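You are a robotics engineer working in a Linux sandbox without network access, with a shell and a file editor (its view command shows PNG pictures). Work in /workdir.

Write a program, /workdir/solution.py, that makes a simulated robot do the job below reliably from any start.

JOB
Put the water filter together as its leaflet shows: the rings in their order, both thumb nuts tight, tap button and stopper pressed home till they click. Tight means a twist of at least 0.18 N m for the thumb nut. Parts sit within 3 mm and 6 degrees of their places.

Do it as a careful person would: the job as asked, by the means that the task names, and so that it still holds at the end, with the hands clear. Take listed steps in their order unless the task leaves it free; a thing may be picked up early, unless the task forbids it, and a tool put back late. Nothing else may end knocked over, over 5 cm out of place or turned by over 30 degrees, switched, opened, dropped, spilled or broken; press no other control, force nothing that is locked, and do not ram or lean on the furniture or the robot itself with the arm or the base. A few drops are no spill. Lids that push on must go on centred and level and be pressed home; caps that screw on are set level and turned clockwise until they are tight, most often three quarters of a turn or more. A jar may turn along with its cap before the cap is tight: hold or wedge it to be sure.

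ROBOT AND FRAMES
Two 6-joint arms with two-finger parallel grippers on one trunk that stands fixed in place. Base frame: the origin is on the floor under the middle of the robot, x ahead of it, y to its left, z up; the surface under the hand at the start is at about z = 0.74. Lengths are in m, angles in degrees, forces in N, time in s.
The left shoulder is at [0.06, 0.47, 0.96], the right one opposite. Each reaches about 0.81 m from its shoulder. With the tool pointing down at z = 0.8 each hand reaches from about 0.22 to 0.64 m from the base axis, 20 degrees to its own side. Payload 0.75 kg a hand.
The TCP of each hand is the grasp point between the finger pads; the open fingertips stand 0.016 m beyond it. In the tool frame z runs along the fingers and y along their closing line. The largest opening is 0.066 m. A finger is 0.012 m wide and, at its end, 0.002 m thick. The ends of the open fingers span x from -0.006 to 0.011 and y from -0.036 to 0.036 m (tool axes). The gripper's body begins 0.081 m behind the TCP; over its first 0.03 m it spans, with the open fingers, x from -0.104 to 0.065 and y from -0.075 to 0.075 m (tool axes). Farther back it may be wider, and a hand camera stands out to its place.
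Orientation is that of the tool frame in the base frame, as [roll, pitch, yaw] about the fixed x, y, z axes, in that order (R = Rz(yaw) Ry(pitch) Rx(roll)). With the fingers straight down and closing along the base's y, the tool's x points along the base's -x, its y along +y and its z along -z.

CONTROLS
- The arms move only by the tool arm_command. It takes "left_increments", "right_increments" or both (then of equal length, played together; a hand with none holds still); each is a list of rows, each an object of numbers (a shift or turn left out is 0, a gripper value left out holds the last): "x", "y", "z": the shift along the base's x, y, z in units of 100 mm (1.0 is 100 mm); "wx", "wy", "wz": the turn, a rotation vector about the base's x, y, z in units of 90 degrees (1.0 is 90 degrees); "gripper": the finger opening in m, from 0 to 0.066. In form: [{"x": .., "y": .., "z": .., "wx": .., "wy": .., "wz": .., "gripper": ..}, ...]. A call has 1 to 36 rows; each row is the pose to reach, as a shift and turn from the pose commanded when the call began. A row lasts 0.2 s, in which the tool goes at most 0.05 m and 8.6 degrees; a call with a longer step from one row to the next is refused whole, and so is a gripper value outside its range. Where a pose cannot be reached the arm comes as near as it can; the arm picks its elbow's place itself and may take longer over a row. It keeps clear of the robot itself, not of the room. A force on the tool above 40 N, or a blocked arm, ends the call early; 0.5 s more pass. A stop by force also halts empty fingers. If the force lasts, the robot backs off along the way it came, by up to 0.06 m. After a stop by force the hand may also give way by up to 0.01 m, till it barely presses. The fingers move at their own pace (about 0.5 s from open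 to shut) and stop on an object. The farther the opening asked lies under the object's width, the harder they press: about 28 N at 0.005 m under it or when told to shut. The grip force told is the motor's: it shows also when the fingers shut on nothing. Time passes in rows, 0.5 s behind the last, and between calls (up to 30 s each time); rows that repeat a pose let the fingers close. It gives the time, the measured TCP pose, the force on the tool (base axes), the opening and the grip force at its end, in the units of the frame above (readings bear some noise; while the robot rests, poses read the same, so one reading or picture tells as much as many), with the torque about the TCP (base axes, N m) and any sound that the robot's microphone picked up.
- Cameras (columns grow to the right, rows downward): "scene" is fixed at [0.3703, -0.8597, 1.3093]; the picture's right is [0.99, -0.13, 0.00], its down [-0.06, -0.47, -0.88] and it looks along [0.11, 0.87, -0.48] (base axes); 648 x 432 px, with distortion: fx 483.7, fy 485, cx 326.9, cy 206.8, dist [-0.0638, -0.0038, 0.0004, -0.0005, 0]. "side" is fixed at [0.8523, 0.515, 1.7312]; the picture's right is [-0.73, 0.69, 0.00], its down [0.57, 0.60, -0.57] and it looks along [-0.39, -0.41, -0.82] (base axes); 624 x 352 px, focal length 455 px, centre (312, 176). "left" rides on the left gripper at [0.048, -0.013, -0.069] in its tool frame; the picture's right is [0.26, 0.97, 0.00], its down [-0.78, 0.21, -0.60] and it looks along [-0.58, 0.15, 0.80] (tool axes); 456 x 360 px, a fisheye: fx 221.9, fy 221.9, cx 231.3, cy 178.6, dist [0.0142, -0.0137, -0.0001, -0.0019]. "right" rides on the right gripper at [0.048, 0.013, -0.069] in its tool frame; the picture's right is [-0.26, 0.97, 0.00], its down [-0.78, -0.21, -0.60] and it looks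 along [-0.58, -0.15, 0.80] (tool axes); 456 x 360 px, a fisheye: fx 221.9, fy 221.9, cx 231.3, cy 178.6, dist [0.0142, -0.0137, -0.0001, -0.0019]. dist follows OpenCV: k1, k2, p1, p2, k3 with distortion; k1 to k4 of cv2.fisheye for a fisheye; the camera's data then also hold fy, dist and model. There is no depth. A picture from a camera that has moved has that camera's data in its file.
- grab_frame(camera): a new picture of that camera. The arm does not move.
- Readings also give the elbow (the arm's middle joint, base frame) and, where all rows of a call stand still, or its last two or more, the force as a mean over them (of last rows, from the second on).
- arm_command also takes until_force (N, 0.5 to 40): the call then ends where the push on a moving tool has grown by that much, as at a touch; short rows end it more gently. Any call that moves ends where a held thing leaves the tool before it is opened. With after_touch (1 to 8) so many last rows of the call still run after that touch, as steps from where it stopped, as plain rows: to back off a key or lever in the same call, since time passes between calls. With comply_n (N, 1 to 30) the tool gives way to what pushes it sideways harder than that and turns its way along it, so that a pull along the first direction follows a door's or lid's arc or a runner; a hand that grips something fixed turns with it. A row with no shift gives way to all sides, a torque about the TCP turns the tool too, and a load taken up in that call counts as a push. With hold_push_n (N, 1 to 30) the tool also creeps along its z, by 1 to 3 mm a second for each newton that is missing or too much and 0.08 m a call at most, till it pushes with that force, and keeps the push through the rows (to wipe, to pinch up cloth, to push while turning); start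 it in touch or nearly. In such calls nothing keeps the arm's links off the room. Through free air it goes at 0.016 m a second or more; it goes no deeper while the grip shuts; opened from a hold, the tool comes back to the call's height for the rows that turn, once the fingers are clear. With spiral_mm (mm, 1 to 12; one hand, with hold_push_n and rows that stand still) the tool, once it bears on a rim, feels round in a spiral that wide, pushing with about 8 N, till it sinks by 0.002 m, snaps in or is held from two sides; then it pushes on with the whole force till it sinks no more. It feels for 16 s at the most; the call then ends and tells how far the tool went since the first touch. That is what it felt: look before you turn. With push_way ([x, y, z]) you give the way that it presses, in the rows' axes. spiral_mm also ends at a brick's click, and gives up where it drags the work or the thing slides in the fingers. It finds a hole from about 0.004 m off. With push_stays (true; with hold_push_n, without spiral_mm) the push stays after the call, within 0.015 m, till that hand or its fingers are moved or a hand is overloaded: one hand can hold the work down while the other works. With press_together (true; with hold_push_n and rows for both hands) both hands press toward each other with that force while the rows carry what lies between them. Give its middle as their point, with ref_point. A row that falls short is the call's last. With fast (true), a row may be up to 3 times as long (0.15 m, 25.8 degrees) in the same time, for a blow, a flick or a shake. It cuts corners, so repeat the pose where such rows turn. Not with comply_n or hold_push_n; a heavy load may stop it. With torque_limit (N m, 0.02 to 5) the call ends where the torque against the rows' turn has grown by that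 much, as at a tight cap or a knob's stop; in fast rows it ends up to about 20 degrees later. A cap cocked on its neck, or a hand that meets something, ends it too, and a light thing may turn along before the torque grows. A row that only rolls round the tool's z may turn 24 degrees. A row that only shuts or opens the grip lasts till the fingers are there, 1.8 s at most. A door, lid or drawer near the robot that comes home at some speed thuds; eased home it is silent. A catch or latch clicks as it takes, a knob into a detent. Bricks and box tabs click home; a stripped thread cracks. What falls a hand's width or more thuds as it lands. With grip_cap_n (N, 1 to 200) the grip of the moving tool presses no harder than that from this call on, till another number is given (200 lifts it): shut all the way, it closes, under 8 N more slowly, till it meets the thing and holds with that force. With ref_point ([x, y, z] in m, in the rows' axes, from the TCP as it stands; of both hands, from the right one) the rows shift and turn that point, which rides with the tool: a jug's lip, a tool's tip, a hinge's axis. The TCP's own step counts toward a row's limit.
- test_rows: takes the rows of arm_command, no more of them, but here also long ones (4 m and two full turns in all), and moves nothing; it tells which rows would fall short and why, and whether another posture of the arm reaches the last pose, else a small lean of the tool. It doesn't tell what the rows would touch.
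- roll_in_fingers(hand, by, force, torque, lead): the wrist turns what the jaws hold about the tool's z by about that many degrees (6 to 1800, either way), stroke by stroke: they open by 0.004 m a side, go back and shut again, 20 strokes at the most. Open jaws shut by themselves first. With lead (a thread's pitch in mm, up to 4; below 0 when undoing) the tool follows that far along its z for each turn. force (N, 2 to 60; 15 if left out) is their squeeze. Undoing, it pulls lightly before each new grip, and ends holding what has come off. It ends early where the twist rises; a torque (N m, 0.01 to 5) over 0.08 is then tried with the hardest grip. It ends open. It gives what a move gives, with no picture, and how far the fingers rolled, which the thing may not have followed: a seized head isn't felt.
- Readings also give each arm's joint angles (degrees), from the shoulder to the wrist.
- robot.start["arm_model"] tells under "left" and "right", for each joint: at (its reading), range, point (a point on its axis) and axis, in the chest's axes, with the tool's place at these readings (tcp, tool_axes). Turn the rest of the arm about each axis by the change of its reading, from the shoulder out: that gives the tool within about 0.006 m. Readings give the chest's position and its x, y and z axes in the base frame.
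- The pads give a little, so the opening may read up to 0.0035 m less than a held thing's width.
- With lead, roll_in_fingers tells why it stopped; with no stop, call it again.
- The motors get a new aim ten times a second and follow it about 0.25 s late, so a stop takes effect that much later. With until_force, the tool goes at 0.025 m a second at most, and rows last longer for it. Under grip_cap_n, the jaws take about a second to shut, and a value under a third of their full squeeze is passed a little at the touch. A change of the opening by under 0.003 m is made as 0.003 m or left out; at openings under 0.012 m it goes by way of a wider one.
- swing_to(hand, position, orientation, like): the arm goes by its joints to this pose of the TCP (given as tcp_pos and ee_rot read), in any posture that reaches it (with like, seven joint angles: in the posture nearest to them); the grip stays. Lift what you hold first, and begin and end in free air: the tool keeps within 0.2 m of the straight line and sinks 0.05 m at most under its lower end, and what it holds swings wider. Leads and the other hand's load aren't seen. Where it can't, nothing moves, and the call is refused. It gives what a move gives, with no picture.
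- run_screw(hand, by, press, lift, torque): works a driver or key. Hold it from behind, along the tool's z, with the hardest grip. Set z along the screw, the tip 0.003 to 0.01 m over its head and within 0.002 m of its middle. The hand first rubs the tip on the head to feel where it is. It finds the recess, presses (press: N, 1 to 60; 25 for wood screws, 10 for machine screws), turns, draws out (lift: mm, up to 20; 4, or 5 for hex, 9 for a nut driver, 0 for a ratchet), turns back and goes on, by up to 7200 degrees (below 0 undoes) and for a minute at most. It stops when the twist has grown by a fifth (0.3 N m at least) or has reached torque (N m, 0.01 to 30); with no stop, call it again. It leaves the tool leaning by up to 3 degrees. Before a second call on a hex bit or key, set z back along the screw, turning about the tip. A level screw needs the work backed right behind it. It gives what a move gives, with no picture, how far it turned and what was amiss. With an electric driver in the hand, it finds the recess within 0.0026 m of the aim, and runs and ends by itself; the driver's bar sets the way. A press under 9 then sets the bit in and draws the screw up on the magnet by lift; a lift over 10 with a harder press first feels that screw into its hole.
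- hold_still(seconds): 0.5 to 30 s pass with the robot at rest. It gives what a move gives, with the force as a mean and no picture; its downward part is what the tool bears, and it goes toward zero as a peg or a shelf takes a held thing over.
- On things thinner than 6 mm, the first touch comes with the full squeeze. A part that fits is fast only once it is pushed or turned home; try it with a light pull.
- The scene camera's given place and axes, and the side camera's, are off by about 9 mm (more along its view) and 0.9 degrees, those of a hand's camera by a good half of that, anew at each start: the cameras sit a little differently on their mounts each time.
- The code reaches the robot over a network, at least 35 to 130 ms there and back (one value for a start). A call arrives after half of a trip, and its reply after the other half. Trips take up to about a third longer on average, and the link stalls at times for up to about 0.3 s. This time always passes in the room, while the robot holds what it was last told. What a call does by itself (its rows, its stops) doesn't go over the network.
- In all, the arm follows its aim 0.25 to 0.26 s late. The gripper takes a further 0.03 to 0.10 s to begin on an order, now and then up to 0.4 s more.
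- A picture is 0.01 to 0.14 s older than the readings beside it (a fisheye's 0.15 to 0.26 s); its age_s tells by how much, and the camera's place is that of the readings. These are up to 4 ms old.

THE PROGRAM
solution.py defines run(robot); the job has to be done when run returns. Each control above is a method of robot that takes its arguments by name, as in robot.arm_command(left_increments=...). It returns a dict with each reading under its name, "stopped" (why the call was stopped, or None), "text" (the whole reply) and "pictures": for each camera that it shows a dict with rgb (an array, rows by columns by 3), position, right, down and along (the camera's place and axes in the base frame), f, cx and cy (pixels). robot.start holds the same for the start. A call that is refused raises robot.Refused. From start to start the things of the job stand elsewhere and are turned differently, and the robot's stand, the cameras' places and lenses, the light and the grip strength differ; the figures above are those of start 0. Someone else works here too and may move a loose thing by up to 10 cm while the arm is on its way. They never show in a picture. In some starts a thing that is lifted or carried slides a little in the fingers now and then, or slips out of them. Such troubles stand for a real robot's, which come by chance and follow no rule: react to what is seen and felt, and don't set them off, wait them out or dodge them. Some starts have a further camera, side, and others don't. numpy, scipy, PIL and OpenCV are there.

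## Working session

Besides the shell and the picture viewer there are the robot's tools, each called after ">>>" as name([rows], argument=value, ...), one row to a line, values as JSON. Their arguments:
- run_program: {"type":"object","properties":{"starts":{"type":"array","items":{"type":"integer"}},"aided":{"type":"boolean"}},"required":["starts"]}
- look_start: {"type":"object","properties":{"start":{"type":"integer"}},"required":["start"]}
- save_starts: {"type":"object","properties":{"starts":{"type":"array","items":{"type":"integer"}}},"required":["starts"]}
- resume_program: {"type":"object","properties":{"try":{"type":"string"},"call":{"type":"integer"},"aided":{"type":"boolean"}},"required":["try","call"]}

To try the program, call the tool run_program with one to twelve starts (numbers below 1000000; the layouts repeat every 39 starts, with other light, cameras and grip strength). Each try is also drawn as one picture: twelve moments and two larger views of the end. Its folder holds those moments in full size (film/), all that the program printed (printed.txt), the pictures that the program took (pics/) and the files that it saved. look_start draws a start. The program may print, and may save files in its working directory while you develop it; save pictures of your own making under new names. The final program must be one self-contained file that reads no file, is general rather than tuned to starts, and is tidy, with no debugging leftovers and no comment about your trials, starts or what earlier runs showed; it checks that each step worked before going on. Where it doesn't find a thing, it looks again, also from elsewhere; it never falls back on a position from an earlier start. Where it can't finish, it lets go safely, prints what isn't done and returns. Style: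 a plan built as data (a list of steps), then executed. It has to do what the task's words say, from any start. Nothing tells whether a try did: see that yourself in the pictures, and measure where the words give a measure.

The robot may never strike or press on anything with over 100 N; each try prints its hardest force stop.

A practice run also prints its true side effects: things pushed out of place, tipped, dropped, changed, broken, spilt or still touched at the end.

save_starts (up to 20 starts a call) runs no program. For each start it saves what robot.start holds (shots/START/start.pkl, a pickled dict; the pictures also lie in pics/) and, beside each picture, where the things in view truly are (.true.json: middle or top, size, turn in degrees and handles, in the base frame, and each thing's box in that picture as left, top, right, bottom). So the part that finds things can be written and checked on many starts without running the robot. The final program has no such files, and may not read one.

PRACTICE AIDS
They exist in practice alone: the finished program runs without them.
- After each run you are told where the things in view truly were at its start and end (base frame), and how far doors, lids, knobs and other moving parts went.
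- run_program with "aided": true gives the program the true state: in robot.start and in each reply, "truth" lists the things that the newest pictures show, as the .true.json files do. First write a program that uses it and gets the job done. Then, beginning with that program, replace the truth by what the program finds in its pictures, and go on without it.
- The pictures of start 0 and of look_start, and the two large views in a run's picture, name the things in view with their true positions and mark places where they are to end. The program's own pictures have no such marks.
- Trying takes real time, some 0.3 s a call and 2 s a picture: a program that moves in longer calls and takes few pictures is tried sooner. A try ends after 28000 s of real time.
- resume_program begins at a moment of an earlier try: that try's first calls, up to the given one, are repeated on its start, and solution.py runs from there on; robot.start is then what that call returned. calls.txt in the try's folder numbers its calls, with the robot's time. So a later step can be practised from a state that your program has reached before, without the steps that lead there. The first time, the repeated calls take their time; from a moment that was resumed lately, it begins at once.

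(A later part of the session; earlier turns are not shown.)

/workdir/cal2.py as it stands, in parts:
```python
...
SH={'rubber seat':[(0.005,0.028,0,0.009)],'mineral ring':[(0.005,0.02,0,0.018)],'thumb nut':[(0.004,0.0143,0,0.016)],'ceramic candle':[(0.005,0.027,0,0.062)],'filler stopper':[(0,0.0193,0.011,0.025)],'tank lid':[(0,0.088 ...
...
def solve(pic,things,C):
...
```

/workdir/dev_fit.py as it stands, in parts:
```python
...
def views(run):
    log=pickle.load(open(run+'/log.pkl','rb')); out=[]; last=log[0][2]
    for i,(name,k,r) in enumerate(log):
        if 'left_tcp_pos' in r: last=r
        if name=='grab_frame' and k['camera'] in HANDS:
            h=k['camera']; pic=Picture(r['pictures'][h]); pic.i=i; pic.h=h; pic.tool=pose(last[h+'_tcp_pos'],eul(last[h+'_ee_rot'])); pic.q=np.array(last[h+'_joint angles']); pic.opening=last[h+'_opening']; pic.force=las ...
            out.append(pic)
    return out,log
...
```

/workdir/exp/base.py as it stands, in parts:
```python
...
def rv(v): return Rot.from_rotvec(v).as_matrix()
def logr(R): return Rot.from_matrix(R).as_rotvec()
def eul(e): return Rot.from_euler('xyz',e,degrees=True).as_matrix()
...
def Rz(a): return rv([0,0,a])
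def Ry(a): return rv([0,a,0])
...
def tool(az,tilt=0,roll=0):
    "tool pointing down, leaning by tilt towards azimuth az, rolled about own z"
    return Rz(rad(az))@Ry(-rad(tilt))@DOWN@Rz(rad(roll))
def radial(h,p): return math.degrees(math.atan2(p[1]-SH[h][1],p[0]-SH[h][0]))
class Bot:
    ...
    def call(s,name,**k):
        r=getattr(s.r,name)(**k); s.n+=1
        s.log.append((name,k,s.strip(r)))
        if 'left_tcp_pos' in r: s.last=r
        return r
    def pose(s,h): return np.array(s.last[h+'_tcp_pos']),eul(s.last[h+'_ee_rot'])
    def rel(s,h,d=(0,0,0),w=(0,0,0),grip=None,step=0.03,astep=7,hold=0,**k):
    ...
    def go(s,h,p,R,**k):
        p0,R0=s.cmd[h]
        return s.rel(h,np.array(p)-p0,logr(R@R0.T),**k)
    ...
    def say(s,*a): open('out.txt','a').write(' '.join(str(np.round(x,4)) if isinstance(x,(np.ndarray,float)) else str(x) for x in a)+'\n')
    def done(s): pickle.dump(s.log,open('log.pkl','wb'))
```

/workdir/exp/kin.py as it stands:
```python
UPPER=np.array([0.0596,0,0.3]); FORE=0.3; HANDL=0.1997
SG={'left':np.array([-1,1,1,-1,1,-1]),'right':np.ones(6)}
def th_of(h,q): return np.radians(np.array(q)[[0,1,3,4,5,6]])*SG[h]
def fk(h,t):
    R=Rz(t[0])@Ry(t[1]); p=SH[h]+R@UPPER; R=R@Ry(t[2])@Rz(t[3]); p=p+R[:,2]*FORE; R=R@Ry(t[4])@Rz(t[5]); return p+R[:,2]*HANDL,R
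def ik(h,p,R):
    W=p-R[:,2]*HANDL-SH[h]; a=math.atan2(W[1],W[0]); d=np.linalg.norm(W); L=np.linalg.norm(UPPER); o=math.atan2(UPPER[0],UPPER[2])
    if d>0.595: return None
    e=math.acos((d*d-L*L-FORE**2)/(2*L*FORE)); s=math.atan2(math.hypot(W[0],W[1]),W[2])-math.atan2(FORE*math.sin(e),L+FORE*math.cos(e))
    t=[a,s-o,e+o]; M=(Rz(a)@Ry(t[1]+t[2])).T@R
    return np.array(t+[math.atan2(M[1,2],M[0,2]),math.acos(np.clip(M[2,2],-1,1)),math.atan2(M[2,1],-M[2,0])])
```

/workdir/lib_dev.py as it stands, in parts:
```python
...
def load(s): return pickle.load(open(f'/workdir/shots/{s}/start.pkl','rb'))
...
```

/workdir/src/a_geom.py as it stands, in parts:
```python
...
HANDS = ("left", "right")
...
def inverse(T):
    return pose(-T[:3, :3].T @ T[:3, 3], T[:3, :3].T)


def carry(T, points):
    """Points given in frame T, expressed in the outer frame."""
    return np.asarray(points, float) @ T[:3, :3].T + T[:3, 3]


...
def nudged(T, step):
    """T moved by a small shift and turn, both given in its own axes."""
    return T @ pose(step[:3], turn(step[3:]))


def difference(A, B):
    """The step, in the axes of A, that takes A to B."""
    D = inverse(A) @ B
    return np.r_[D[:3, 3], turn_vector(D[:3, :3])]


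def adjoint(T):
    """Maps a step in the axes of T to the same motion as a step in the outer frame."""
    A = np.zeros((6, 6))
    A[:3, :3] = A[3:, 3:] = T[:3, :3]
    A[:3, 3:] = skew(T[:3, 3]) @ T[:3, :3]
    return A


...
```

```bash
cd /workdir; time python3 cal2.py runs/005_start0 runs/005_start24 runs/005_start27 > cal2.out; cat > cal3.py <<'E'
from dev_fit import *
exec(open('exp/base.py').read()); exec(open('exp/kin.py').read())
res=pickle.load(open('cal2.pkl','rb'))
def frames(h,t):
    F=[];T=pose(SH[h],Rz(t[0]));F.append((T[:3,3],T[:3,2]))
    T=T@pose((0,0,0),Ry(t[1]));F.append((T[:3,3],T[:3,1]))
    T=T@pose(UPPER,Ry(t[2]));F.append((T[:3,3],T[:3,1]))
    T=T@pose((0,0,0),Rz(t[3]));F.append((T[:3,3],T[:3,2]))
    T=T@pose((0,0,FORE),Ry(t[4]));F.append((T[:3,3],T[:3,1]))
    T=T@pose((0,0,0),Rz(t[5]));F.append((T[:3,3],T[:3,2]))
    return F,T@pose((0,0,HANDL))
def grav(h,t):
    F,T=frames(h,t)
    ms=[(0.8,(F[1][0]+F[2][0])/2,2),(0.8,(F[2][0]+F[4][0])/2,4),(0.8,carry(T,[-0.012,0,-0.11]),6)]
    return np.array([sum(np.cross(c-p,[0,0,-9.81*m])@a for m,c,k in ms if j<k) for j,(p,a) in enumerate(F)])
def jac(h,t):
    F,T=frames(h,t); return np.array([np.r_[np.cross(a,T[:3,3]-p),a] for p,a in F]).T
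def feats(r,mode):
    h=r['h']; t=th_of(h,r['q']); J=jac(h,t); g=grav(h,t); T=r['tool']; R=T[:3,:3]
    B=np.kron(np.eye(2),R.T)@J; A=adjoint(inverse(r['read'])@T); B=A@B
    tau=J.T@np.r_[r['force'],r['moment']]
    cols=[np.eye(6)]; pr=[0.004]*3+[0.008]*3
    if 'o' in mode: cols.append(B); pr+=[0.03]*6
    if 'g' in mode: cols.append(B*g); pr+=[0.003,0.003,0.003,0.02,0.02,0.02]
    if 's' in mode: cols.append(B*np.tanh(g/0.03)); pr+=[0.01]*6
    if 'f' in mode: cols.append(B*tau); pr+=[0.003,0.003,0.003,0.02,0.02,0.02]
    if 'h' in mode: cols.append(np.c_[B*np.sin(t),B*np.cos(t)]); pr+=[0.01]*12
    if 'b' in mode: cols.append(adjoint(inverse(r['read']))@adjoint(pose(SH[h]))); pr+=[0.003]*3+[0.01]*3
    if 't' in mode: cols.append(A); pr+=[0.003]*3+[0.02]*3
    return np.hstack(cols),np.array(pr)
if __name__=='__main__':
 for mode in sys.argv[1:]:
  print('mode',mode)
  for run in sorted(set(r['run'] for r in res)):
    for h in HANDS:
        rs=[r for r in res if r['run']==run and r['h']==h and r['n'][0]>230 and r['n'][1]<0.56]
        F=[feats(r,mode) for r in rs]; pr=F[0][1]; F=[f[0] for f in F]; y=[difference(r['read'],r['C']) for r in rs]
        Wm=[np.linalg.inv(3*np.linalg.inv(r['H'])+np.diag([0.0005**2]*3+[0.002**2]*3)) for r in rs]; w=np.ones(len(rs))
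        for it in range(8):
            x=np.linalg.solve(sum(k*f.T@W@f for k,f,W in zip(w,F,Wm))+np.diag(pr**-2),sum(k*f.T@W@v for k,f,W,v in zip(w,F,Wm,y)))
            e=[v-f@x for f,v in zip(F,y)]; c=np.array([v@W@v for v,W in zip(e,Wm)]); w=1/(1+c/15)
        e=np.array([adjoint(inverse(r['tool'])@r['read'])@v for v,r in zip(e,rs)])
        print(run[-7:],h[0],len(rs),'chi',np.median(c).round(1),'mad',1.48*np.median(abs(e),0)*[1e3,1e3,1e3,57,57,57],'|',x[:3]*1e3,np.degrees(x[3:]))
E
python3 cal3.py n o og ogs ogf ogh ogb ogt
```

```text
mode n
_start0 l 25 chi 11.5 mad [1.24 0.95 0.88 0.37 0.37 0.22] | [-3.4   4.2   6.05] [ 0.62  1.49 -1.73]
_start0 r 26 chi 317.1 mad [4.84 4.78 4.93 1.77 3.54 1.15] | [ 0.36  0.74 14.99] [ 0.53 -3.08 -0.86]
start24 l 28 chi 79.5 mad [2.35 1.51 2.78 0.49 1.17 0.74] | [-4.46  0.06 -4.05] [0.44 1.33 1.67]
start24 r 26 chi 76.4 mad [2.74 3.24 1.03 0.66 1.25 0.35] | [ 0.02  6.08 -8.  ] [ 0.52 -0.84 -2.55]
start27 l 23 chi 528.7 mad [6.21 4.61 2.23 1.62 5.06 0.81] | [  1.36  -6.97 -10.11] [ 0.94  0.28 -5.08]
start27 r 25 chi 64.1 mad [2.17 2.02 1.73 0.58 1.23 0.57] | [ 1.12  3.15 -3.33] [ 0.15 -0.36  3.81]
mode o
_start0 l 25 chi 2.5 mad [0.87 1.1  0.68 0.25 0.15 0.1 ] | [-1.8   4.89  4.01] [ 0.19 -0.28 -0.41 -0.11  0.4  -0.12  0.61  0.28 -2.24]
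_start0 r 26 chi 5.1 mad [2.77 3.16 1.14 0.44 0.37 0.1 ] | [ 1.56 -0.13  7.61] [ 0.03 -0.52 -0.1   1.62  0.71 -0.45 -4.2  -0.85  3.37]
start24 l 28 chi 2.1 mad [1.27 0.74 0.74 0.14 0.17 0.1 ] | [-4.11  1.22 -7.56] [ 0.28  0.24  0.19 -0.63  0.8  -0.65  2.17  0.46 -0.7 ]
start24 r 26 chi 8.8 mad [1.14 2.09 1.45 0.38 0.13 0.08] | [ 2.65  5.31 -8.69] [ 0.18 -0.31 -0.39  0.21  0.63 -0.88 -1.41  1.7  -1.23]
start27 l 23 chi 15.8 mad [2.12 2.18 1.28 0.22 0.34 0.1 ] | [ 3.19 -5.69 -4.91] [ 0.57  0.06 -0.16  2.07 -0.31 -0.06 -4.71  0.74 -2.05]
start27 r 25 chi 7.0 mad [1.77 1.78 1.06 0.16 0.44 0.16] | [-2.76  1.98 -0.07] [ 0.27  0.2   0.39 -0.3  -0.62  0.34  1.67 -0.73  2.53]
mode og
_start0 l 25 chi 2.2 mad [0.73 1.33 0.5  0.27 0.16 0.09] | [-1.71  4.88  3.57] [ 0.17 -0.29 -0.41 -0.13  0.71 -0.6   0.63  0.28 -2.26  0.   -0.04  0.12 -0.17 -0.21  0.04]
_start0 r 26 chi 4.8 mad [2.65 2.96 1.04 0.44 0.42 0.11] | [1.43 0.22 7.32] [ 0.09 -0.56 -0.14  1.62  0.53 -0.51 -4.17 -0.89  3.37  0.    0.02  0.04 -0.24 -0.46  0.94]
start24 l 28 chi 2.1 mad [1.12 0.63 0.72 0.13 0.17 0.08] | [-3.97  1.25 -7.82] [ 0.28  0.23  0.19 -0.64  0.96 -1.33  2.19  0.48 -0.71  0.   -0.02  0.17 -0.21 -0.13  0.19]
start24 r 26 chi 6.3 mad [1.25 2.28 0.77 0.3  0.2  0.09] | [ 2.07  4.9  -9.74] [ 0.04 -0.26 -0.34  0.19  1.45 -1.41 -1.4   1.84 -1.26  0.   -0.08  0.06  0.1  -0.16  0.75]
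start27 l 23 chi 16.4 mad [2.11 2.4  2.08 0.23 0.39 0.1 ] | [ 3.04 -5.84 -4.41] [ 0.58  0.08 -0.15  2.09 -0.62  0.48 -4.73  0.74 -2.03  0.    0.04 -0.14  0.22  0.24 -0.33]
start27 r 25 chi 5.4 mad [1.61 1.29 0.76 0.16 0.38 0.12] | [-2.66  1.99  0.29] [ 0.11  0.19  0.38 -0.35 -0.55  1.19  1.75 -0.58  2.47  0.   -0.   -0.26  1.09  0.21  0.31]
mode ogs
_start0 l 25 chi 2.2 mad [0.73 1.34 0.5  0.27 0.16 0.09] | [-1.73  4.89  3.6 ] [ 0.16 -0.29 -0.42 -0.13  0.63 -0.56  0.63  0.29 -2.25  0.   -0.04  0.13 -0.29 -0.24  0.01  0.    0.07 -0.06  0.02  0.01  0.01]
_start0 r 26 chi 4.6 mad [2.71 2.98 1.06 0.44 0.41 0.11] | [1.51 0.25 7.43] [ 0.1  -0.57 -0.15  1.61  0.42 -0.45 -4.16 -0.89  3.34  0.    0.03  0.05 -0.22 -0.65  0.08  0.    0.05 -0.05  0.    0.05  0.17]
start24 l 28 chi 2.0 mad [1.07 0.61 0.72 0.14 0.17 0.08] | [-3.98  1.26 -7.81] [ 0.28  0.23  0.18 -0.64  0.87 -1.21  2.19  0.49 -0.71  0.   -0.02  0.18 -0.44 -0.12  0.03  0.    0.1  -0.13  0.04 -0.01  0.03]
start24 r 26 chi 6.0 mad [1.23 2.24 0.79 0.29 0.19 0.07] | [ 2.11  4.99 -9.71] [ 0.04 -0.26 -0.34  0.19  1.29 -1.27 -1.4   1.84 -1.26  0.   -0.08  0.06 -0.08 -0.16 -0.01  0.    0.14 -0.14  0.03 -0.    0.13]
start27 l 23 chi 15.5 mad [2.06 2.29 2.06 0.22 0.37 0.12] | [ 3.04 -5.94 -4.33] [ 0.57  0.08 -0.15  2.09 -0.56  0.45 -4.73  0.76 -2.03  0.    0.04 -0.15  0.41  0.37 -0.11  0.   -0.06  0.05 -0.03 -0.02 -0.09]
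start27 r 25 chi 5.9 mad [1.53 1.43 0.74 0.16 0.35 0.14] | [-2.52  2.14  0.3 ] [ 0.11  0.18  0.37 -0.37 -0.52  1.07  1.76 -0.6   2.45  0.   -0.   -0.25  0.56  0.2   0.09  0.   -0.06  0.12  0.1  -0.01  0.08]
mode ogf
_start0 l 25 chi 2.0 mad [0.74 1.33 0.45 0.25 0.16 0.08] | [-1.66  4.91  3.51] [ 0.18 -0.3  -0.42 -0.14  0.7  -0.49  0.64  0.25 -2.27  0.   -0.03  0.1  -0.27 -0.22  0.02  0.   -0.02  0.    0.14 -0.    0.18]
_start0 r 26 chi 4.7 mad [2.65 2.9  0.92 0.45 0.41 0.1 ] | [1.42 0.16 7.3 ] [ 0.09 -0.55 -0.13  1.63  0.53 -0.51 -4.18 -0.89  3.38  0.    0.02  0.04 -0.22 -0.44  0.91  0.02 -0.    0.01  0.08 -0.02 -0.11]
start24 l 28 chi 1.9 mad [0.94 0.7  0.67 0.13 0.17 0.08] | [-4.    1.24 -7.73] [ 0.27  0.23  0.18 -0.63  0.88 -1.15  2.18  0.52 -0.71  0.   -0.    0.12 -0.11 -0.17  0.26  0.02 -0.   -0.01  0.    0.01  0.16]
start24 r 26 chi 5.6 mad [1.36 2.1  0.79 0.29 0.2  0.09] | [ 2.03  4.92 -9.82] [ 0.04 -0.27 -0.34  0.19  1.45 -1.42 -1.39  1.83 -1.26  0.   -0.08  0.06  0.08 -0.24  0.6   0.09  0.03 -0.02 -0.05  0.02  0.02]
start27 l 23 chi 13.6 mad [2.2  2.6  1.82 0.3  0.34 0.07] | [ 3.14 -5.76 -4.43] [ 0.59  0.11 -0.12  2.12 -0.56  0.35 -4.77  0.72 -1.98  0.    0.05 -0.11  0.46  0.39 -0.25 -0.01 -0.14  0.04  0.32 -0.02  0.11]
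start27 r 25 chi 5.5 mad [1.61 1.33 0.76 0.15 0.38 0.13] | [-2.66  1.95  0.36] [ 0.11  0.19  0.38 -0.35 -0.57  1.2   1.75 -0.57  2.47  0.    0.   -0.27  1.1   0.23  0.28 -0.   -0.   -0.   -0.01 -0.    0.04]
mode ogh
_start0 l 25 chi 2.1 mad [0.79 1.39 0.47 0.27 0.16 0.06] | [-1.64  4.78  3.78] [ 0.16 -0.3  -0.42 -0.21  0.21 -0.47  0.54  0.22 -2.25  0.    0.05  0.1   0.03 -0.22  0.06 -0.08 -0.36 -0.09  0.12  0.11 -0.06  0.03  0.08 -0.08  0.08  0.01 -0.01]
_start0 r 26 chi 4.2 mad [2.68 2.74 1.03 0.44 0.42 0.14] | [1.38 0.23 7.21] [ 0.07 -0.53 -0.11  1.55  0.11 -0.4  -3.64 -0.79  3.42  0.    0.11 -0.02  0.01 -0.18  0.81 -0.   -0.27  0.08  0.08 -0.07 -0.04  0.14  0.01 -0.23 -0.55 -0.14 -0.07]
start24 l 28 chi 1.4 mad [0.84 0.79 0.73 0.16 0.18 0.08] | [-3.91  1.05 -7.82] [ 0.23  0.2   0.14 -0.76  0.97 -1.43  2.01  0.58 -0.78  0.    0.06  0.12  0.19 -0.06  0.5  -0.25 -0.34  0.15  0.16  0.07 -0.06 -0.1  -0.34 -0.17  0.19 -0.03  0.07]
start24 r 26 chi 4.5 mad [1.5  1.75 0.9  0.34 0.2  0.1 ] | [  1.78   5.14 -10.6 ] [ 0.02 -0.28 -0.35  0.04  1.44 -1.2  -1.25  1.58 -1.3   0.   -0.03  0.01  0.23 -0.06  0.49 -0.18 -0.24  0.01  0.14  0.17 -0.02  0.41 -0.15 -0.15 -0.14 -0.22  0.09]
start27 l 23 chi 12.7 mad [2.17 1.61 1.14 0.24 0.36 0.2 ] | [ 3.04 -5.53 -4.39] [ 0.54  0.08 -0.16  1.51 -0.07  0.52 -4.4   0.8  -2.12  0.   -0.1  -0.2   0.32  0.63 -0.45 -0.1   0.55  0.28  0.08 -0.13  0.02  0.66  0.09  0.23 -0.32 -0.1   0.13]
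start27 r 25 chi 5.0 mad [1.39 1.43 0.97 0.18 0.34 0.14] | [-2.57  1.68  0.95] [ 0.17  0.18  0.35 -0.54 -0.4   0.97  1.63 -0.43  2.24  0.   -0.05 -0.21  0.38  0.39 -0.3   0.22  0.47 -0.01 -0.34 -0.08  0.02  0.   -0.01 -0.17  0.16 -0.04  0.29]
mode ogb
_start0 l 25 chi 1.3 mad [0.76 1.11 0.56 0.19 0.16 0.08] | [-1.48  4.17  4.67] [ 0.18 -0.31 -0.42 -0.16  0.96 -0.3   0.62  0.11 -2.3   0.   -0.03  0.1  -0.01 -0.06  0.14  0.01 -0.01  0.1  -0.23 -0.35 -0.01]
_start0 r 26 chi 2.9 mad [1.08 1.93 1.   0.43 0.28 0.06] | [-0.33 -2.13  9.51] [-0.11 -0.33  0.03  1.26  0.08  0.35 -4.2  -1.31  3.18  0.    0.01 -0.08  0.29  0.62  0.53 -0.12  0.14  0.29 -0.49  0.18  0.14]
start24 l 28 chi 1.2 mad [0.66 0.88 0.73 0.16 0.16 0.09] | [-3.4   0.41 -7.82] [ 0.21  0.15  0.09 -0.55  0.47 -0.3   2.05  0.45 -0.7   0.    0.    0.04 -0.06 -0.    0.07  0.13 -0.11  0.03  0.12 -0.23 -0.07]
start24 r 26 chi 2.8 mad [0.88 1.   0.59 0.17 0.14 0.05] | [ 1.39  2.99 -9.4 ] [-0.11 -0.18 -0.25  0.37 -0.33 -0.03 -1.44  1.67 -1.09  0.   -0.   -0.04  0.19  0.18  0.55  0.29  0.11  0.11 -0.36  0.55  0.04]
start27 l 23 chi 3.9 mad [1.12 1.34 0.64 0.27 0.21 0.06] | [ 1.14 -5.4  -4.24] [ 0.61  0.31 -0.01  1.34  0.32 -0.53 -4.49  0.53 -2.57  0.    0.02  0.06  0.33  0.03  0.09  0.01  0.3   0.07 -0.62  0.01  0.15]
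start27 r 25 chi 1.6 mad [0.74 1.22 0.8  0.22 0.18 0.07] | [-1.43  1.68  0.31] [ 0.07 -0.01  0.22 -0.33 -0.65  0.26  1.5  -0.66  2.4   0.    0.02 -0.09  0.35  0.31  0.75 -0.07 -0.04  0.09  0.11  0.81 -0.03]
mode ogt
_start0 l 25 chi 2.3 mad [0.72 1.3  0.51 0.27 0.15 0.09] | [-1.4   2.93  2.27] [-0.03 -0.01 -0.15 -0.13  0.7  -0.6   0.63  0.28 -1.6   0.   -0.04  0.12 -0.16 -0.2   0.05 -0.13 -0.01  0.    0.43  0.1  -0.7 ]
_start0 r 26 chi 4.8 mad [2.67 2.94 1.05 0.44 0.42 0.12] | [0.55 0.04 4.8 ] [ 0.02 -0.15  0.09  1.62  0.51 -0.51 -4.16 -0.89  2.38  0.    0.03  0.05 -0.24 -0.45  0.95 -0.09 -0.01  0.12  0.44  0.19  1.04]
start24 l 28 chi 2.1 mad [1.12 0.63 0.7  0.13 0.17 0.08] | [-2.32  0.59 -5.06] [ 0.03 -0.02 -0.   -0.63  0.96 -1.32  2.18  0.47 -0.48  0.   -0.02  0.17 -0.25 -0.15  0.2   0.06 -0.09 -0.14 -0.24  0.33 -0.22]
start24 r 26 chi 6.3 mad [1.25 2.27 0.79 0.3  0.19 0.09] | [ 1.05  3.11 -6.32] [-0.05  0.02 -0.09  0.19  1.46 -1.39 -1.39  1.83 -0.9   0.   -0.08  0.06  0.07 -0.19  0.75  0.03  0.04 -0.22  0.34  0.18 -0.39]
start27 l 23 chi 16.2 mad [2.12 2.41 2.07 0.23 0.4  0.1 ] | [ 1.91 -4.16 -2.9 ] [ 0.14  0.09 -0.07  2.08 -0.62  0.49 -4.72  0.73 -1.46  0.    0.04 -0.14  0.18  0.22 -0.32  0.17  0.02  0.01  0.17  0.42 -0.63]
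start27 r 25 chi 5.4 mad [1.62 1.29 0.75 0.16 0.39 0.12] | [-1.5   1.17  0.2 ] [ 0.   -0.05  0.13 -0.35 -0.55  1.19  1.74 -0.58  1.8   0.   -0.   -0.26  1.07  0.2   0.31 -0.02 -0.05 -0.02 -0.37  0.02  0.73]
real	1m35.401s
user	1m33.476s
sys	0m0.863s
```

```bash
cd /workdir
cat > cal4.py <<'E'
from cal3 import *
X=[];CT={h:[] for h in HANDS}
for run in ['runs/005_start0','runs/005_start24','runs/005_start27']:
    V,log=views(run)
    for p in V: CT[p.h].append(inverse(p.tool)@p.read_pose)
    cmd={h:(np.array(log[0][2][h+'_tcp_pos']),eul(log[0][2][h+'_ee_rot'])) for h in HANDS}
    for i,(name,k,r) in enumerate(log):
        if name=='arm_command':
            h='left' if 'left_increments' in k else 'right'; rows=k[h+'_increments']; p,R=cmd[h]
            f=lambda a:(p+np.array([a['x'],a['y'],a['z']])/10,rv(np.array([a['wx'],a['wy'],a['wz']])*np.pi/2)@R)
            cmd[h]=f(rows[-1])
            if i+1<len(log) and log[i+1][0]=='hold_still' and len(rows)>5:
                t=ik(h,*cmd[h]); t0=ik(h,*f(rows[-5])); r2=log[i+1][2]
                if t0 is None: continue
                m=th_of(h,r2[h+'_joint angles']); m1=th_of(h,r[h+'_joint angles'])
                tau=jac(h,m).T@np.r_[r2[h+'_mean force'],r2[h+'_moment']]
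                X.append(np.r_[np.degrees(t-m),np.degrees(t-t0),grav(h,m),tau,np.degrees(m-m1),int(run.split('start')[1])*2+(h=='left')])
X=np.array(X)
for j in range(6):
  for grp in sorted(set(X[:,-1])):
    s=(abs(X[:,6+j])>2.5)&(X[:,-1]==grp); sg=np.sign(X[s,6+j]); g=X[s,12+j]
    A=np.c_[sg,np.ones(s.sum()),g-g.mean(),sg*(abs(g)-abs(g).mean())]; c=np.linalg.lstsq(A,X[s,j],rcond=1e-2)[0]
    k=np.polyfit(X[s,j],X[s,18+j],1)
    print(j,grp,s.sum(),'lag=',c,'res',(X[s,j]-A@c).std().round(2),'g',g.mean().round(2),g.std().round(2),'tau/deg',k,'creep',np.mean(X[s,24+j]*sg).round(3))
for h in HANDS:
    d=np.array([difference(CT[h][0],T) for T in CT[h]]); M=nudged(CT[h][0],d.mean(0)); print(h,M.round(5).tolist(),d.std(0)*[1e3,1e3,1e3,57,57,57])
E
python3 cal4.py
```

```text
0 0.0 17 lag= [0.1  0.35 0.   0.  ] res 0.31 g 0.0 0.0 tau/deg [-0.19 -0.01] creep 0.018
0 1.0 18 lag= [ 0.15 -0.25  0.    0.  ] res 0.32 g 0.0 0.0 tau/deg [-0.35 -0.11] creep 0.011
0 48.0 14 lag= [-0.04  0.23  0.    0.  ] res 0.32 g 0.0 0.0 tau/deg [ 0.18 -0.02] creep 0.007
0 49.0 16 lag= [ 0.12 -0.6   0.    0.  ] res 0.28 g 0.0 0.0 tau/deg [-0.57 -0.42] creep 0.006
0 54.0 17 lag= [0.19 0.28 0.   0.  ] res 0.19 g 0.0 0.0 tau/deg [-0.92  0.17] creep 0.006
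0 55.0 19 lag= [-0.07 -0.15  0.    0.  ] res 0.29 g 0.0 0.0 tau/deg [ 0.05 -0.03] creep 0.011
1 0.0 18 lag= [ 0.72 -0.99 -0.78 -0.43] res 1.11 g 6.13 1.6 tau/deg [-0.02  0.26] creep 0.028
1 1.0 19 lag= [ 0.9  -0.67 -0.47 -0.1 ] res 0.64 g 6.16 1.54 tau/deg [-0.07  0.86] creep 0.011
1 48.0 22 lag= [ 0.85 -0.22 -0.29 -0.02] res 0.42 g 5.84 2.09 tau/deg [0.56 0.94] creep 0.027
1 49.0 23 lag= [ 0.59 -0.28 -0.37 -0.04] res 0.73 g 6.05 1.97 tau/deg [-0.23  0.91] creep 0.017
1 54.0 21 lag= [ 0.72 -0.41 -0.43 -0.21] res 0.64 g 5.83 1.87 tau/deg [-0.12  0.63] creep 0.014
1 55.0 23 lag= [ 0.32 -0.5  -0.09  0.15] res 0.59 g 5.34 1.75 tau/deg [0.3 0.7] creep 0.009
2 0.0 16 lag= [-0.18  1.76 -3.58  4.25] res 2.22 g 3.62 0.22 tau/deg [-0.2   2.21] creep 0.038
2 1.0 21 lag= [ 0.39  0.47 -3.94  2.31] res 1.1 g 3.6 0.13 tau/deg [-0.4   2.05] creep 0.033
2 48.0 20 lag= [ 0.58 -0.15  0.98 -2.03] res 0.76 g 3.62 0.17 tau/deg [-2.01  0.45] creep 0.055
2 49.0 27 lag= [ 0.    0.49 -0.39  0.32] res 1.29 g 3.66 0.19 tau/deg [0.01 1.32] creep 0.037
2 54.0 22 lag= [ 0.11  0.95 -1.54  1.37] res 1.08 g 3.66 0.17 tau/deg [-0.19  1.29] creep 0.055
2 55.0 20 lag= [ 0.42  0.24 -1.61  2.24] res 0.88 g 3.62 0.15 tau/deg [-1.36  1.56] creep 0.04
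3 0.0 15 lag= [ 0.09 -0.85  1.27 -1.27] res 0.55 g -0.03 0.17 tau/deg [0.01 0.05] creep 0.013
3 1.0 5 lag= [0.03 1.08 1.81 1.29] res 0.13 g 0.08 0.11 tau/deg [ 0.26 -0.31] creep -0.02
3 48.0 12 lag= [ 0.38 -0.49  3.92  1.62] res 0.46 g -0.01 0.18 tau/deg [-0.12 -0.09] creep 0.0
3 49.0 12 lag= [0.84 1.66 5.73 7.42] res 0.3 g 0.04 0.12 tau/deg [-0.04  0.11] creep 0.0
3 54.0 12 lag= [ 0.16 -0.73 -2.73 -5.86] res 0.6 g 0.01 0.18 tau/deg [-0.12 -0.11] creep 0.0
3 55.0 10 lag= [0.69 0.28 8.69 7.86] res 0.48 g 0.05 0.16 tau/deg [-0.27 -0.01] creep 0.01
4 0.0 19 lag= [-0.58 -1.41  1.29  4.19] res 1.53 g 0.16 0.17 tau/deg [-0.11  0.5 ] creep 0.005
4 1.0 20 lag= [ 0.18 -0.84  1.83 -2.33] res 0.74 g 0.11 0.16 tau/deg [-0.48  0.54] creep 0.01
4 48.0 21 lag= [ 0.57 -0.69  1.11 -3.79] res 0.55 g 0.16 0.15 tau/deg [2.26 1.1 ] creep 0.01
4 49.0 21 lag= [-0.16 -1.5   0.29 -0.71] res 1.25 g 0.21 0.15 tau/deg [-0.62 -0.23] creep 0.005
4 54.0 22 lag= [-0.02 -1.55  0.15 -1.86] res 1.14 g 0.18 0.15 tau/deg [0.1  1.24] creep 0.005
4 55.0 15 lag= [ 0.28 -1.07  2.46 -1.63] res 1.08 g 0.14 0.14 tau/deg [0.71 1.44] creep 0.0
5 0.0 21 lag= [ 0.22  0.41 -4.56 -2.28] res 0.56 g 0.0 0.02 tau/deg [-0.06  0.04] creep 0.005
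5 1.0 27 lag= [ 0.18 -0.26 -0.    0.  ] res 0.35 g -0.0 0.01 tau/deg [-0.12 -0.03] creep 0.011
5 48.0 25 lag= [  0.2    0.36 -11.81  -7.96] res 0.53 g -0.0 0.02 tau/deg [-0.06 -0.  ] creep 0.004
5 49.0 29 lag= [  0.37  -0.78 -19.33 -10.19] res 0.63 g -0.0 0.01 tau/deg [-0.04 -0.04] creep 0.01
5 54.0 25 lag= [ 0.24  0.48 -2.3  -1.28] res 0.63 g -0.0 0.01 tau/deg [-0.03  0.02] creep 0.012
5 55.0 29 lag= [ 0.05 -0.41 -5.02 -3.42] res 0.46 g 0.0 0.01 tau/deg [-0.04 -0.04] creep 0.003
left [[0.25539, -0.77589, -0.57687, 0.04763], [0.96684, 0.20451, 0.15297, -0.01272], [-0.00071, -0.5968, 0.80239, -0.07015], [0.0, 0.0, 0.0, 1.0]] [0.7  0.56 0.61 0.07 0.06 0.07]
right [[-0.25655, -0.7751, -0.57741, 0.04772], [0.96653, -0.20571, -0.1533, 0.01266], [5e-05, -0.59741, 0.80193, -0.07004], [0.0, 0.0, 0.0, 1.0]] [0.25 0.21 0.22 0.08 0.05 0.06]
```

```bash
cd /workdir; cat > cal5.py <<'E'
from cal3 import *
for run in ['runs/005_start0']:
    V,log=views(run); P={p.i:p for p in V}
    cmd={h:(np.array(log[0][2][h+'_tcp_pos']),eul(log[0][2][h+'_ee_rot'])) for h in HANDS}
    for i,(name,k,r) in enumerate(log[:100]):
        if name=='arm_command':
            h='left' if 'left_increments' in k else 'right'; rows=k[h+'_increments']; p,R=cmd[h]
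            f=lambda a:(p+np.array([a['x'],a['y'],a['z']])/10,rv(np.array([a['wx'],a['wy'],a['wz']])*np.pi/2)@R)
            cmd[h]=f(rows[-1])
            if i+1<len(log) and log[i+1][0]=='hold_still' and len(rows)>5:
                t=ik(h,*cmd[h]); t0=ik(h,*f(rows[-4])); r2=log[i+1][2]
                m=th_of(h,r2[h+'_joint angles']); tau=jac(h,m).T@np.r_[r2[h+'_mean force'],r2[h+'_moment']]
                pic=P[i+2]
                print(i,r2[h+'_opening'],'lag',np.degrees(t-m).round(1),'dir',np.degrees(t-t0).round(0),'tau',tau.round(1),'cam',(inverse(pic.tool)@pic.read_pose)[:3,3]*1e3)
print(set(k for l in log for k in l[2].keys()))
E
python3 cal5.py
```

```text
5 0.066 lag [-0.7  0.1 -0.5  1.2 -0.9 -0.7] dir [-0.  5. -3. -2. -3.  5.] tau [ 0.1  0.8  3.3  0.2  1.9 -0. ] cam [ 47.04 -11.88 -69.91]
8 0.0499 lag [ 0.2 -0.4 -0.7 -0.   0.1  0.1] dir [-1. -1. -1. -1.  3. -8.] tau [ 0.   1.6  1.6  0.2 -0.1  0.1] cam [ 47.39 -12.79 -69.94]
11 0.066 lag [ 0.1  0.3 -0.7  0.7 -0.2  0. ] dir [ 0.  3. -3. -1. -0.  6.] tau [-0.4  0.8  3.1 -0.   2.3 -0.1] cam [ 46.98 -12.08 -70.04]
14 0.066 lag [-0.7 -2.1  1.8  1.  -1.9 -0.3] dir [-2. -0.  1.  1.  1.  5.] tau [ 0.2  0.2 -2.3  0.1 -2.  -0.1] cam [ 48.52 -12.1  -70.23]
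17 0.0349 lag [-0.5  0.3 -0.6  1.2  0.4 -1. ] dir [-2.  1.  0.  1. -5. -8.] tau [ 0.3 -1.4 -0.6  0.1  0.1  0.1] cam [ 47.11 -12.2  -69.87]
20 0.066 lag [ 0.1 -0.7  1.   1.  -0.9  0.4] dir [ 0.  1. -3.  2.  8.  3.] tau [-0.6  1.5  3.9 -0.2  2.6 -0.1] cam [ 47.55 -11.68 -70.13]
23 0.0199 lag [-0.2 -0.5  1.3  1.  -1.4 -0.7] dir [ 2. -5.  5.  0. -1.  1.] tau [-0.2 -0.2 -2.7 -0.2 -1.5  0. ] cam [ 47.31 -11.83 -69.91]
26 0.066 lag [-0.4 -1.6  2.8  1.1 -2.2  0.1] dir [  2.  11. -19.  -1.  10.  -2.] tau [-0.9  2.1  4.1  0.   3.7  0.1] cam [ 47.41 -12.38 -70.2 ]
29 0.066 lag [-0.3 -1.4  1.4  1.2 -1.7 -0.4] dir [ 2. -4.  7.  1. -5.  5.] tau [-0.3 -0.1 -3.2 -0.4 -1.9 -0.1] cam [ 47.37 -11.99 -69.98]
32 0.0499 lag [-0.1 -0.2  0.3 -0.1 -0.3 -0.2] dir [-4.  3. -5.  1.  1. -8.] tau [0.3 0.8 3.5 0.2 2.  0.1] cam [ 46.9  -12.72 -70.22]
35 0.066 lag [ 0.3 -0.4 -0.1  0.2  0.   0.2] dir [ 5. -3.  4. -1. -4.  7.] tau [-0.4 -0.2 -3.2 -0.2 -2.  -0. ] cam [ 46.9  -12.62 -69.79]
38 0.066 lag [-0.8 -0.1 -0.2  1.  -1.1 -0.3] dir [-1.  2. -3.  0.  2.  6.] tau [ 0.2  1.1  3.8  0.2  2.4 -0.1] cam [ 47.67 -11.93 -69.7 ]
44 0.066 lag [ 0.6 -0.8  0.5 -0.8 -0.2 -0. ] dir [ 2. -1.  1. -1.  1. -5.] tau [-0.1  0.3 -1.7 -0.1 -1.5  0.1] cam [ 47.15 -13.3  -70.2 ]
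47 0.0201 lag [-0.2  0.5 -1.1  0.2  0.2  0.2] dir [-1.  2. -1. -1. -3.  6.] tau [ 0.3  0.6  3.2  0.1  2.3 -0.1] cam [ 46.83 -12.24 -69.67]
50 0.0655 lag [ 0.   1.  -1.6  0.4  0.5  0. ] dir [ 3.  2. -4.  1.  4.  0.] tau [-0.1  1.2  4.  -0.1  2.7 -0.1] cam [ 46.94 -12.29 -69.85]
53 0.0655 lag [-0.1 -2.2  3.3  1.2 -3.   0.1] dir [ 1.  2. -4. -1.  1.  7.] tau [-1.   2.6  4.8 -0.   4.2 -0.2] cam [ 47.51 -11.51 -70.05]
56 0.0496 lag [-0.6 -0.5 -0.9  0.6  0.9 -0.6] dir [-4. -0.  0. -0.  1. -6.] tau [ 0.3  0.  -3.1  0.2 -2.4  0.1] cam [ 47.68 -11.82 -69.9 ]
59 0.0655 lag [-0.2 -0.1 -0.1  1.1 -0.8 -0.1] dir [ 3.  3. -4.  0.  1.  4.] tau [-0.1  1.1  3.7 -0.1  2.3 -0.1] cam [ 47.4  -11.96 -70.35]
62 0.0655 lag [-0.6  0.5 -1.5  0.9  0.5 -0.7] dir [-3.  3. -5.  1.  1. -6.] tau [0.2 1.9 4.6 0.  3.4 0.1] cam [ 46.82 -11.98 -69.74]
65 0.0347 lag [-0.4 -1.4  2.2  1.3 -2.1  0.4] dir [ 2.  3. -5.  1.  4.  8.] tau [-0.1  2.   4.  -0.1  3.7 -0.1] cam [ 47.68 -11.84 -70.15]
68 0.0655 lag [ 0.1 -1.  -0.6  0.6  0.3 -0.4] dir [ 0. -0.  1.  0. -1. -7.] tau [-0.4  0.2 -1.7 -0.2 -2.1  0.1] cam [ 46.92 -12.16 -70.24]
71 0.0196 lag [-1.1 -1.3  1.   1.1 -1.6 -0.6] dir [-1. -2.  2. -2. -1.  6.] tau [ 1.1 -0.2 -3.3 -0.1 -2.1 -0. ] cam [ 47.6  -11.84 -69.89]
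74 0.0655 lag [-0.2 -0.6  0.4  1.1 -1.  -0.5] dir [ 0.  6. -9.  3.  7. -3.] tau [-0.2  1.4  4.1 -0.2  2.7  0.1] cam [ 47.75 -11.8  -70.07]
77 0.0655 lag [-0.  -1.3 -0.3  1.  -0.5 -0.5] dir [ 2. -0. -1.  0.  3. -3.] tau [-0.2  2.2  1.  -0.2 -0.6  0.1] cam [ 47.88 -11.89 -70.02]
80 0.0496 lag [-0.9 -1.3  0.8  1.2 -1.  -0.3] dir [-1. -2.  4.  0. -3.  4.] tau [ 0.  -0.  -3.3  0.1 -2.3 -0.1] cam [ 48.09 -11.8  -70.12]
83 0.0655 lag [-0.   0.5 -0.9  0.7 -0.1 -0.6] dir [ 1.  1. -2. -1. -0. -6.] tau [-0.3  1.   3.7 -0.   2.5  0.1] cam [ 47.15 -12.03 -70.13]
86 0.0655 lag [-0.2  0.3 -0.7  0.6 -0.2 -0.4] dir [-3.  1. -1.  2. -3. -5.] tau [ 0.2  1.3  4.  -0.1  2.8  0.1] cam [ 46.66 -12.09 -69.82]
89 0.0347 lag [-0.4  0.5 -0.9  1.2 -0.1  0.2] dir [ 2.  3. -5.  1.  6.  7.] tau [-0.2  1.5  4.1 -0.1  2.9 -0.1] cam [ 47.15 -11.81 -70.25]
92 0.0655 lag [-0.8 -0.4  0.4  1.2 -0.9 -1.1] dir [-3. -7.  9.  0. -7. -2.] tau [ 0.6 -0.2 -3.   0.3 -1.8  0.1] cam [ 47.25 -12.16 -70.02]
96 0.066 lag [ 0.9 -0.5  1.1 -1.9 -1.7  1.3] dir [ 1.  3. -4. -0. -1. -5.] tau [-0.8  0.8  3.3  0.3  2.3  0.1] cam [ 48.02  12.05 -69.99]
99 0.0499 lag [ 0.3 -0.1  0.2 -0.8 -0.5  0.6] dir [-2.  3. -3.  2.  2.  4.] tau [ 0.4 -0.1  0.5  0.   0.6 -0.1] cam [ 47.61  12.45 -69.77]
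{'left_tcp_pos', 'chest axes', 'arm_model', 'right_ee_rot', 'left_mean force', "right joints allow a turn about the tool's z of", 'pictures', 'right_moment', 'left_elbow', 'left_force', 'right_joint angles', 'left_grasp_force', 'left_opening', 'right_mean force', 'right_force', 'right_opening', 'time', 'chest position', 'left_joint angles', 'right_elbow', 'truth', 'text', 'stopped', 'right_grasp_force', "left joints allow a turn about the tool's z of", 'right_tcp_pos', 'taken', 'left_ee_rot', 'left_moment'}
```

```bash
cd /workdir; cat > exp/e3.py <<'E'
def run(robot):
    b=Bot(robot); h='left'
    def rep(tag):
        p,R=b.pose(h); t=th_of(h,b.last[h+'_joint angles'])
        b.say(tag,'cmd',((b.cmd[h][0]-P)*1e3).round(1),'pos',((p-P)*1e3).round(1),'rot',np.degrees(logr(R@R0.T)).round(1),'lag',np.degrees(ik(h,*b.cmd[h])-t).round(1),b.last[h+'_force'])
    try:
        b.go('right',[0.3,-0.35,1.05],tool(25))
        P=np.array([0.5,0.05,1.04]); R0=tool(radial(h,P),30)
        b.go(h,P,R0); rep('arr')
        for i in range(3): b.rel(h); rep('zero')
        b.call('hold_still',seconds=10); rep('hold10')
        for ax in range(3):
            for sg,n in ((1,5),(-1,9),(1,4)):
                for i in range(n):
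                    d=np.zeros(3); d[ax]=0.002*sg; b.rel(h,d); rep('xyz'[ax])
        for i in range(3):
            b.go(h,[0.3,0.3,0.9],tool(0)); b.go(h,P,R0); rep('back')
            b.go(h,P+[0,0,0.05],R0); b.go(h,P,R0); rep('down')
    finally: b.done()
E
cat exp/base.py exp/kin.py exp/e3.py > solution.py
```

```text
(no output)
```

>>> run_program(starts=[0])

```text
start 0: the program ran to its end; ended at 88 s after 72 calls; force stops 0; side effects: none; picture: runs/006_start0/film.png
truly, at the start (base frame, m): filter base middle [0.417, 0.096, 0.861], turned -93.0 degrees; rubber seat middle [0.262, 0.379, 0.756], turned 15.0 degrees; mineral ring middle [0.235, 0.287, 0.759], turned 17.0 degrees; upper tank middle [0.547, 0.428, 0.804], turned -121.0 degrees; carbon ring middle [0.443, 0.241, 0.761], turned -71.0 degrees; ceramic candle middle [0.234, 0.073, 0.783], turned 157.0 degrees; rubber seat middle [0.271, -0.223, 0.756], turned -120.0 degrees; mineral ring middle [0.453, -0.323, 0.761], turned -106.0 degrees; carbon ring middle [0.224, -0.136, 0.761], turned 73.0 degrees; sand ring middle [0.356, 0.396, 0.761], turned 104.0 degrees; sand ring middle [0.366, -0.04, 0.761], turned -144.0 degrees; ceramic candle middle [0.301, -0.109, 0.783], turned -176.0 degrees; tank lid middle [0.443, -0.186, 0.769], turned -93.0 degrees; thumb nut middle [0.403, 0.515, 0.76], turned -81.0 degrees; thumb nut middle [0.284, -0.334, 0.76], turned -125.0 degrees; filler stopper middle [0.435, -0.058, 0.764], turned -111.0 degrees
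truly, at the end (base frame, m): filter base middle [0.417, 0.096, 0.861], turned -93.0 degrees; rubber seat middle [0.262, 0.379, 0.756], turned 15.0 degrees; mineral ring middle [0.235, 0.287, 0.759], turned 17.0 degrees; upper tank middle [0.547, 0.428, 0.804], turned -121.0 degrees; carbon ring middle [0.443, 0.241, 0.761], turned -71.0 degrees; ceramic candle middle [0.234, 0.073, 0.783], turned 157.0 degrees; rubber seat middle [0.271, -0.223, 0.756], turned -120.0 degrees; mineral ring middle [0.453, -0.323, 0.761], turned -106.0 degrees; carbon ring middle [0.224, -0.136, 0.761], turned 73.0 degrees; sand ring middle [0.356, 0.396, 0.761], turned 104.0 degrees; sand ring middle [0.366, -0.04, 0.761], turned -144.0 degrees; ceramic candle middle [0.301, -0.109, 0.783], turned -176.0 degrees; tank lid middle [0.443, -0.186, 0.769], turned -93.0 degrees; thumb nut middle [0.403, 0.515, 0.76], turned -81.0 degrees; thumb nut middle [0.284, -0.334, 0.76], turned -125.0 degrees; filler stopper middle [0.435, -0.058, 0.764], turned -111.0 degrees
```

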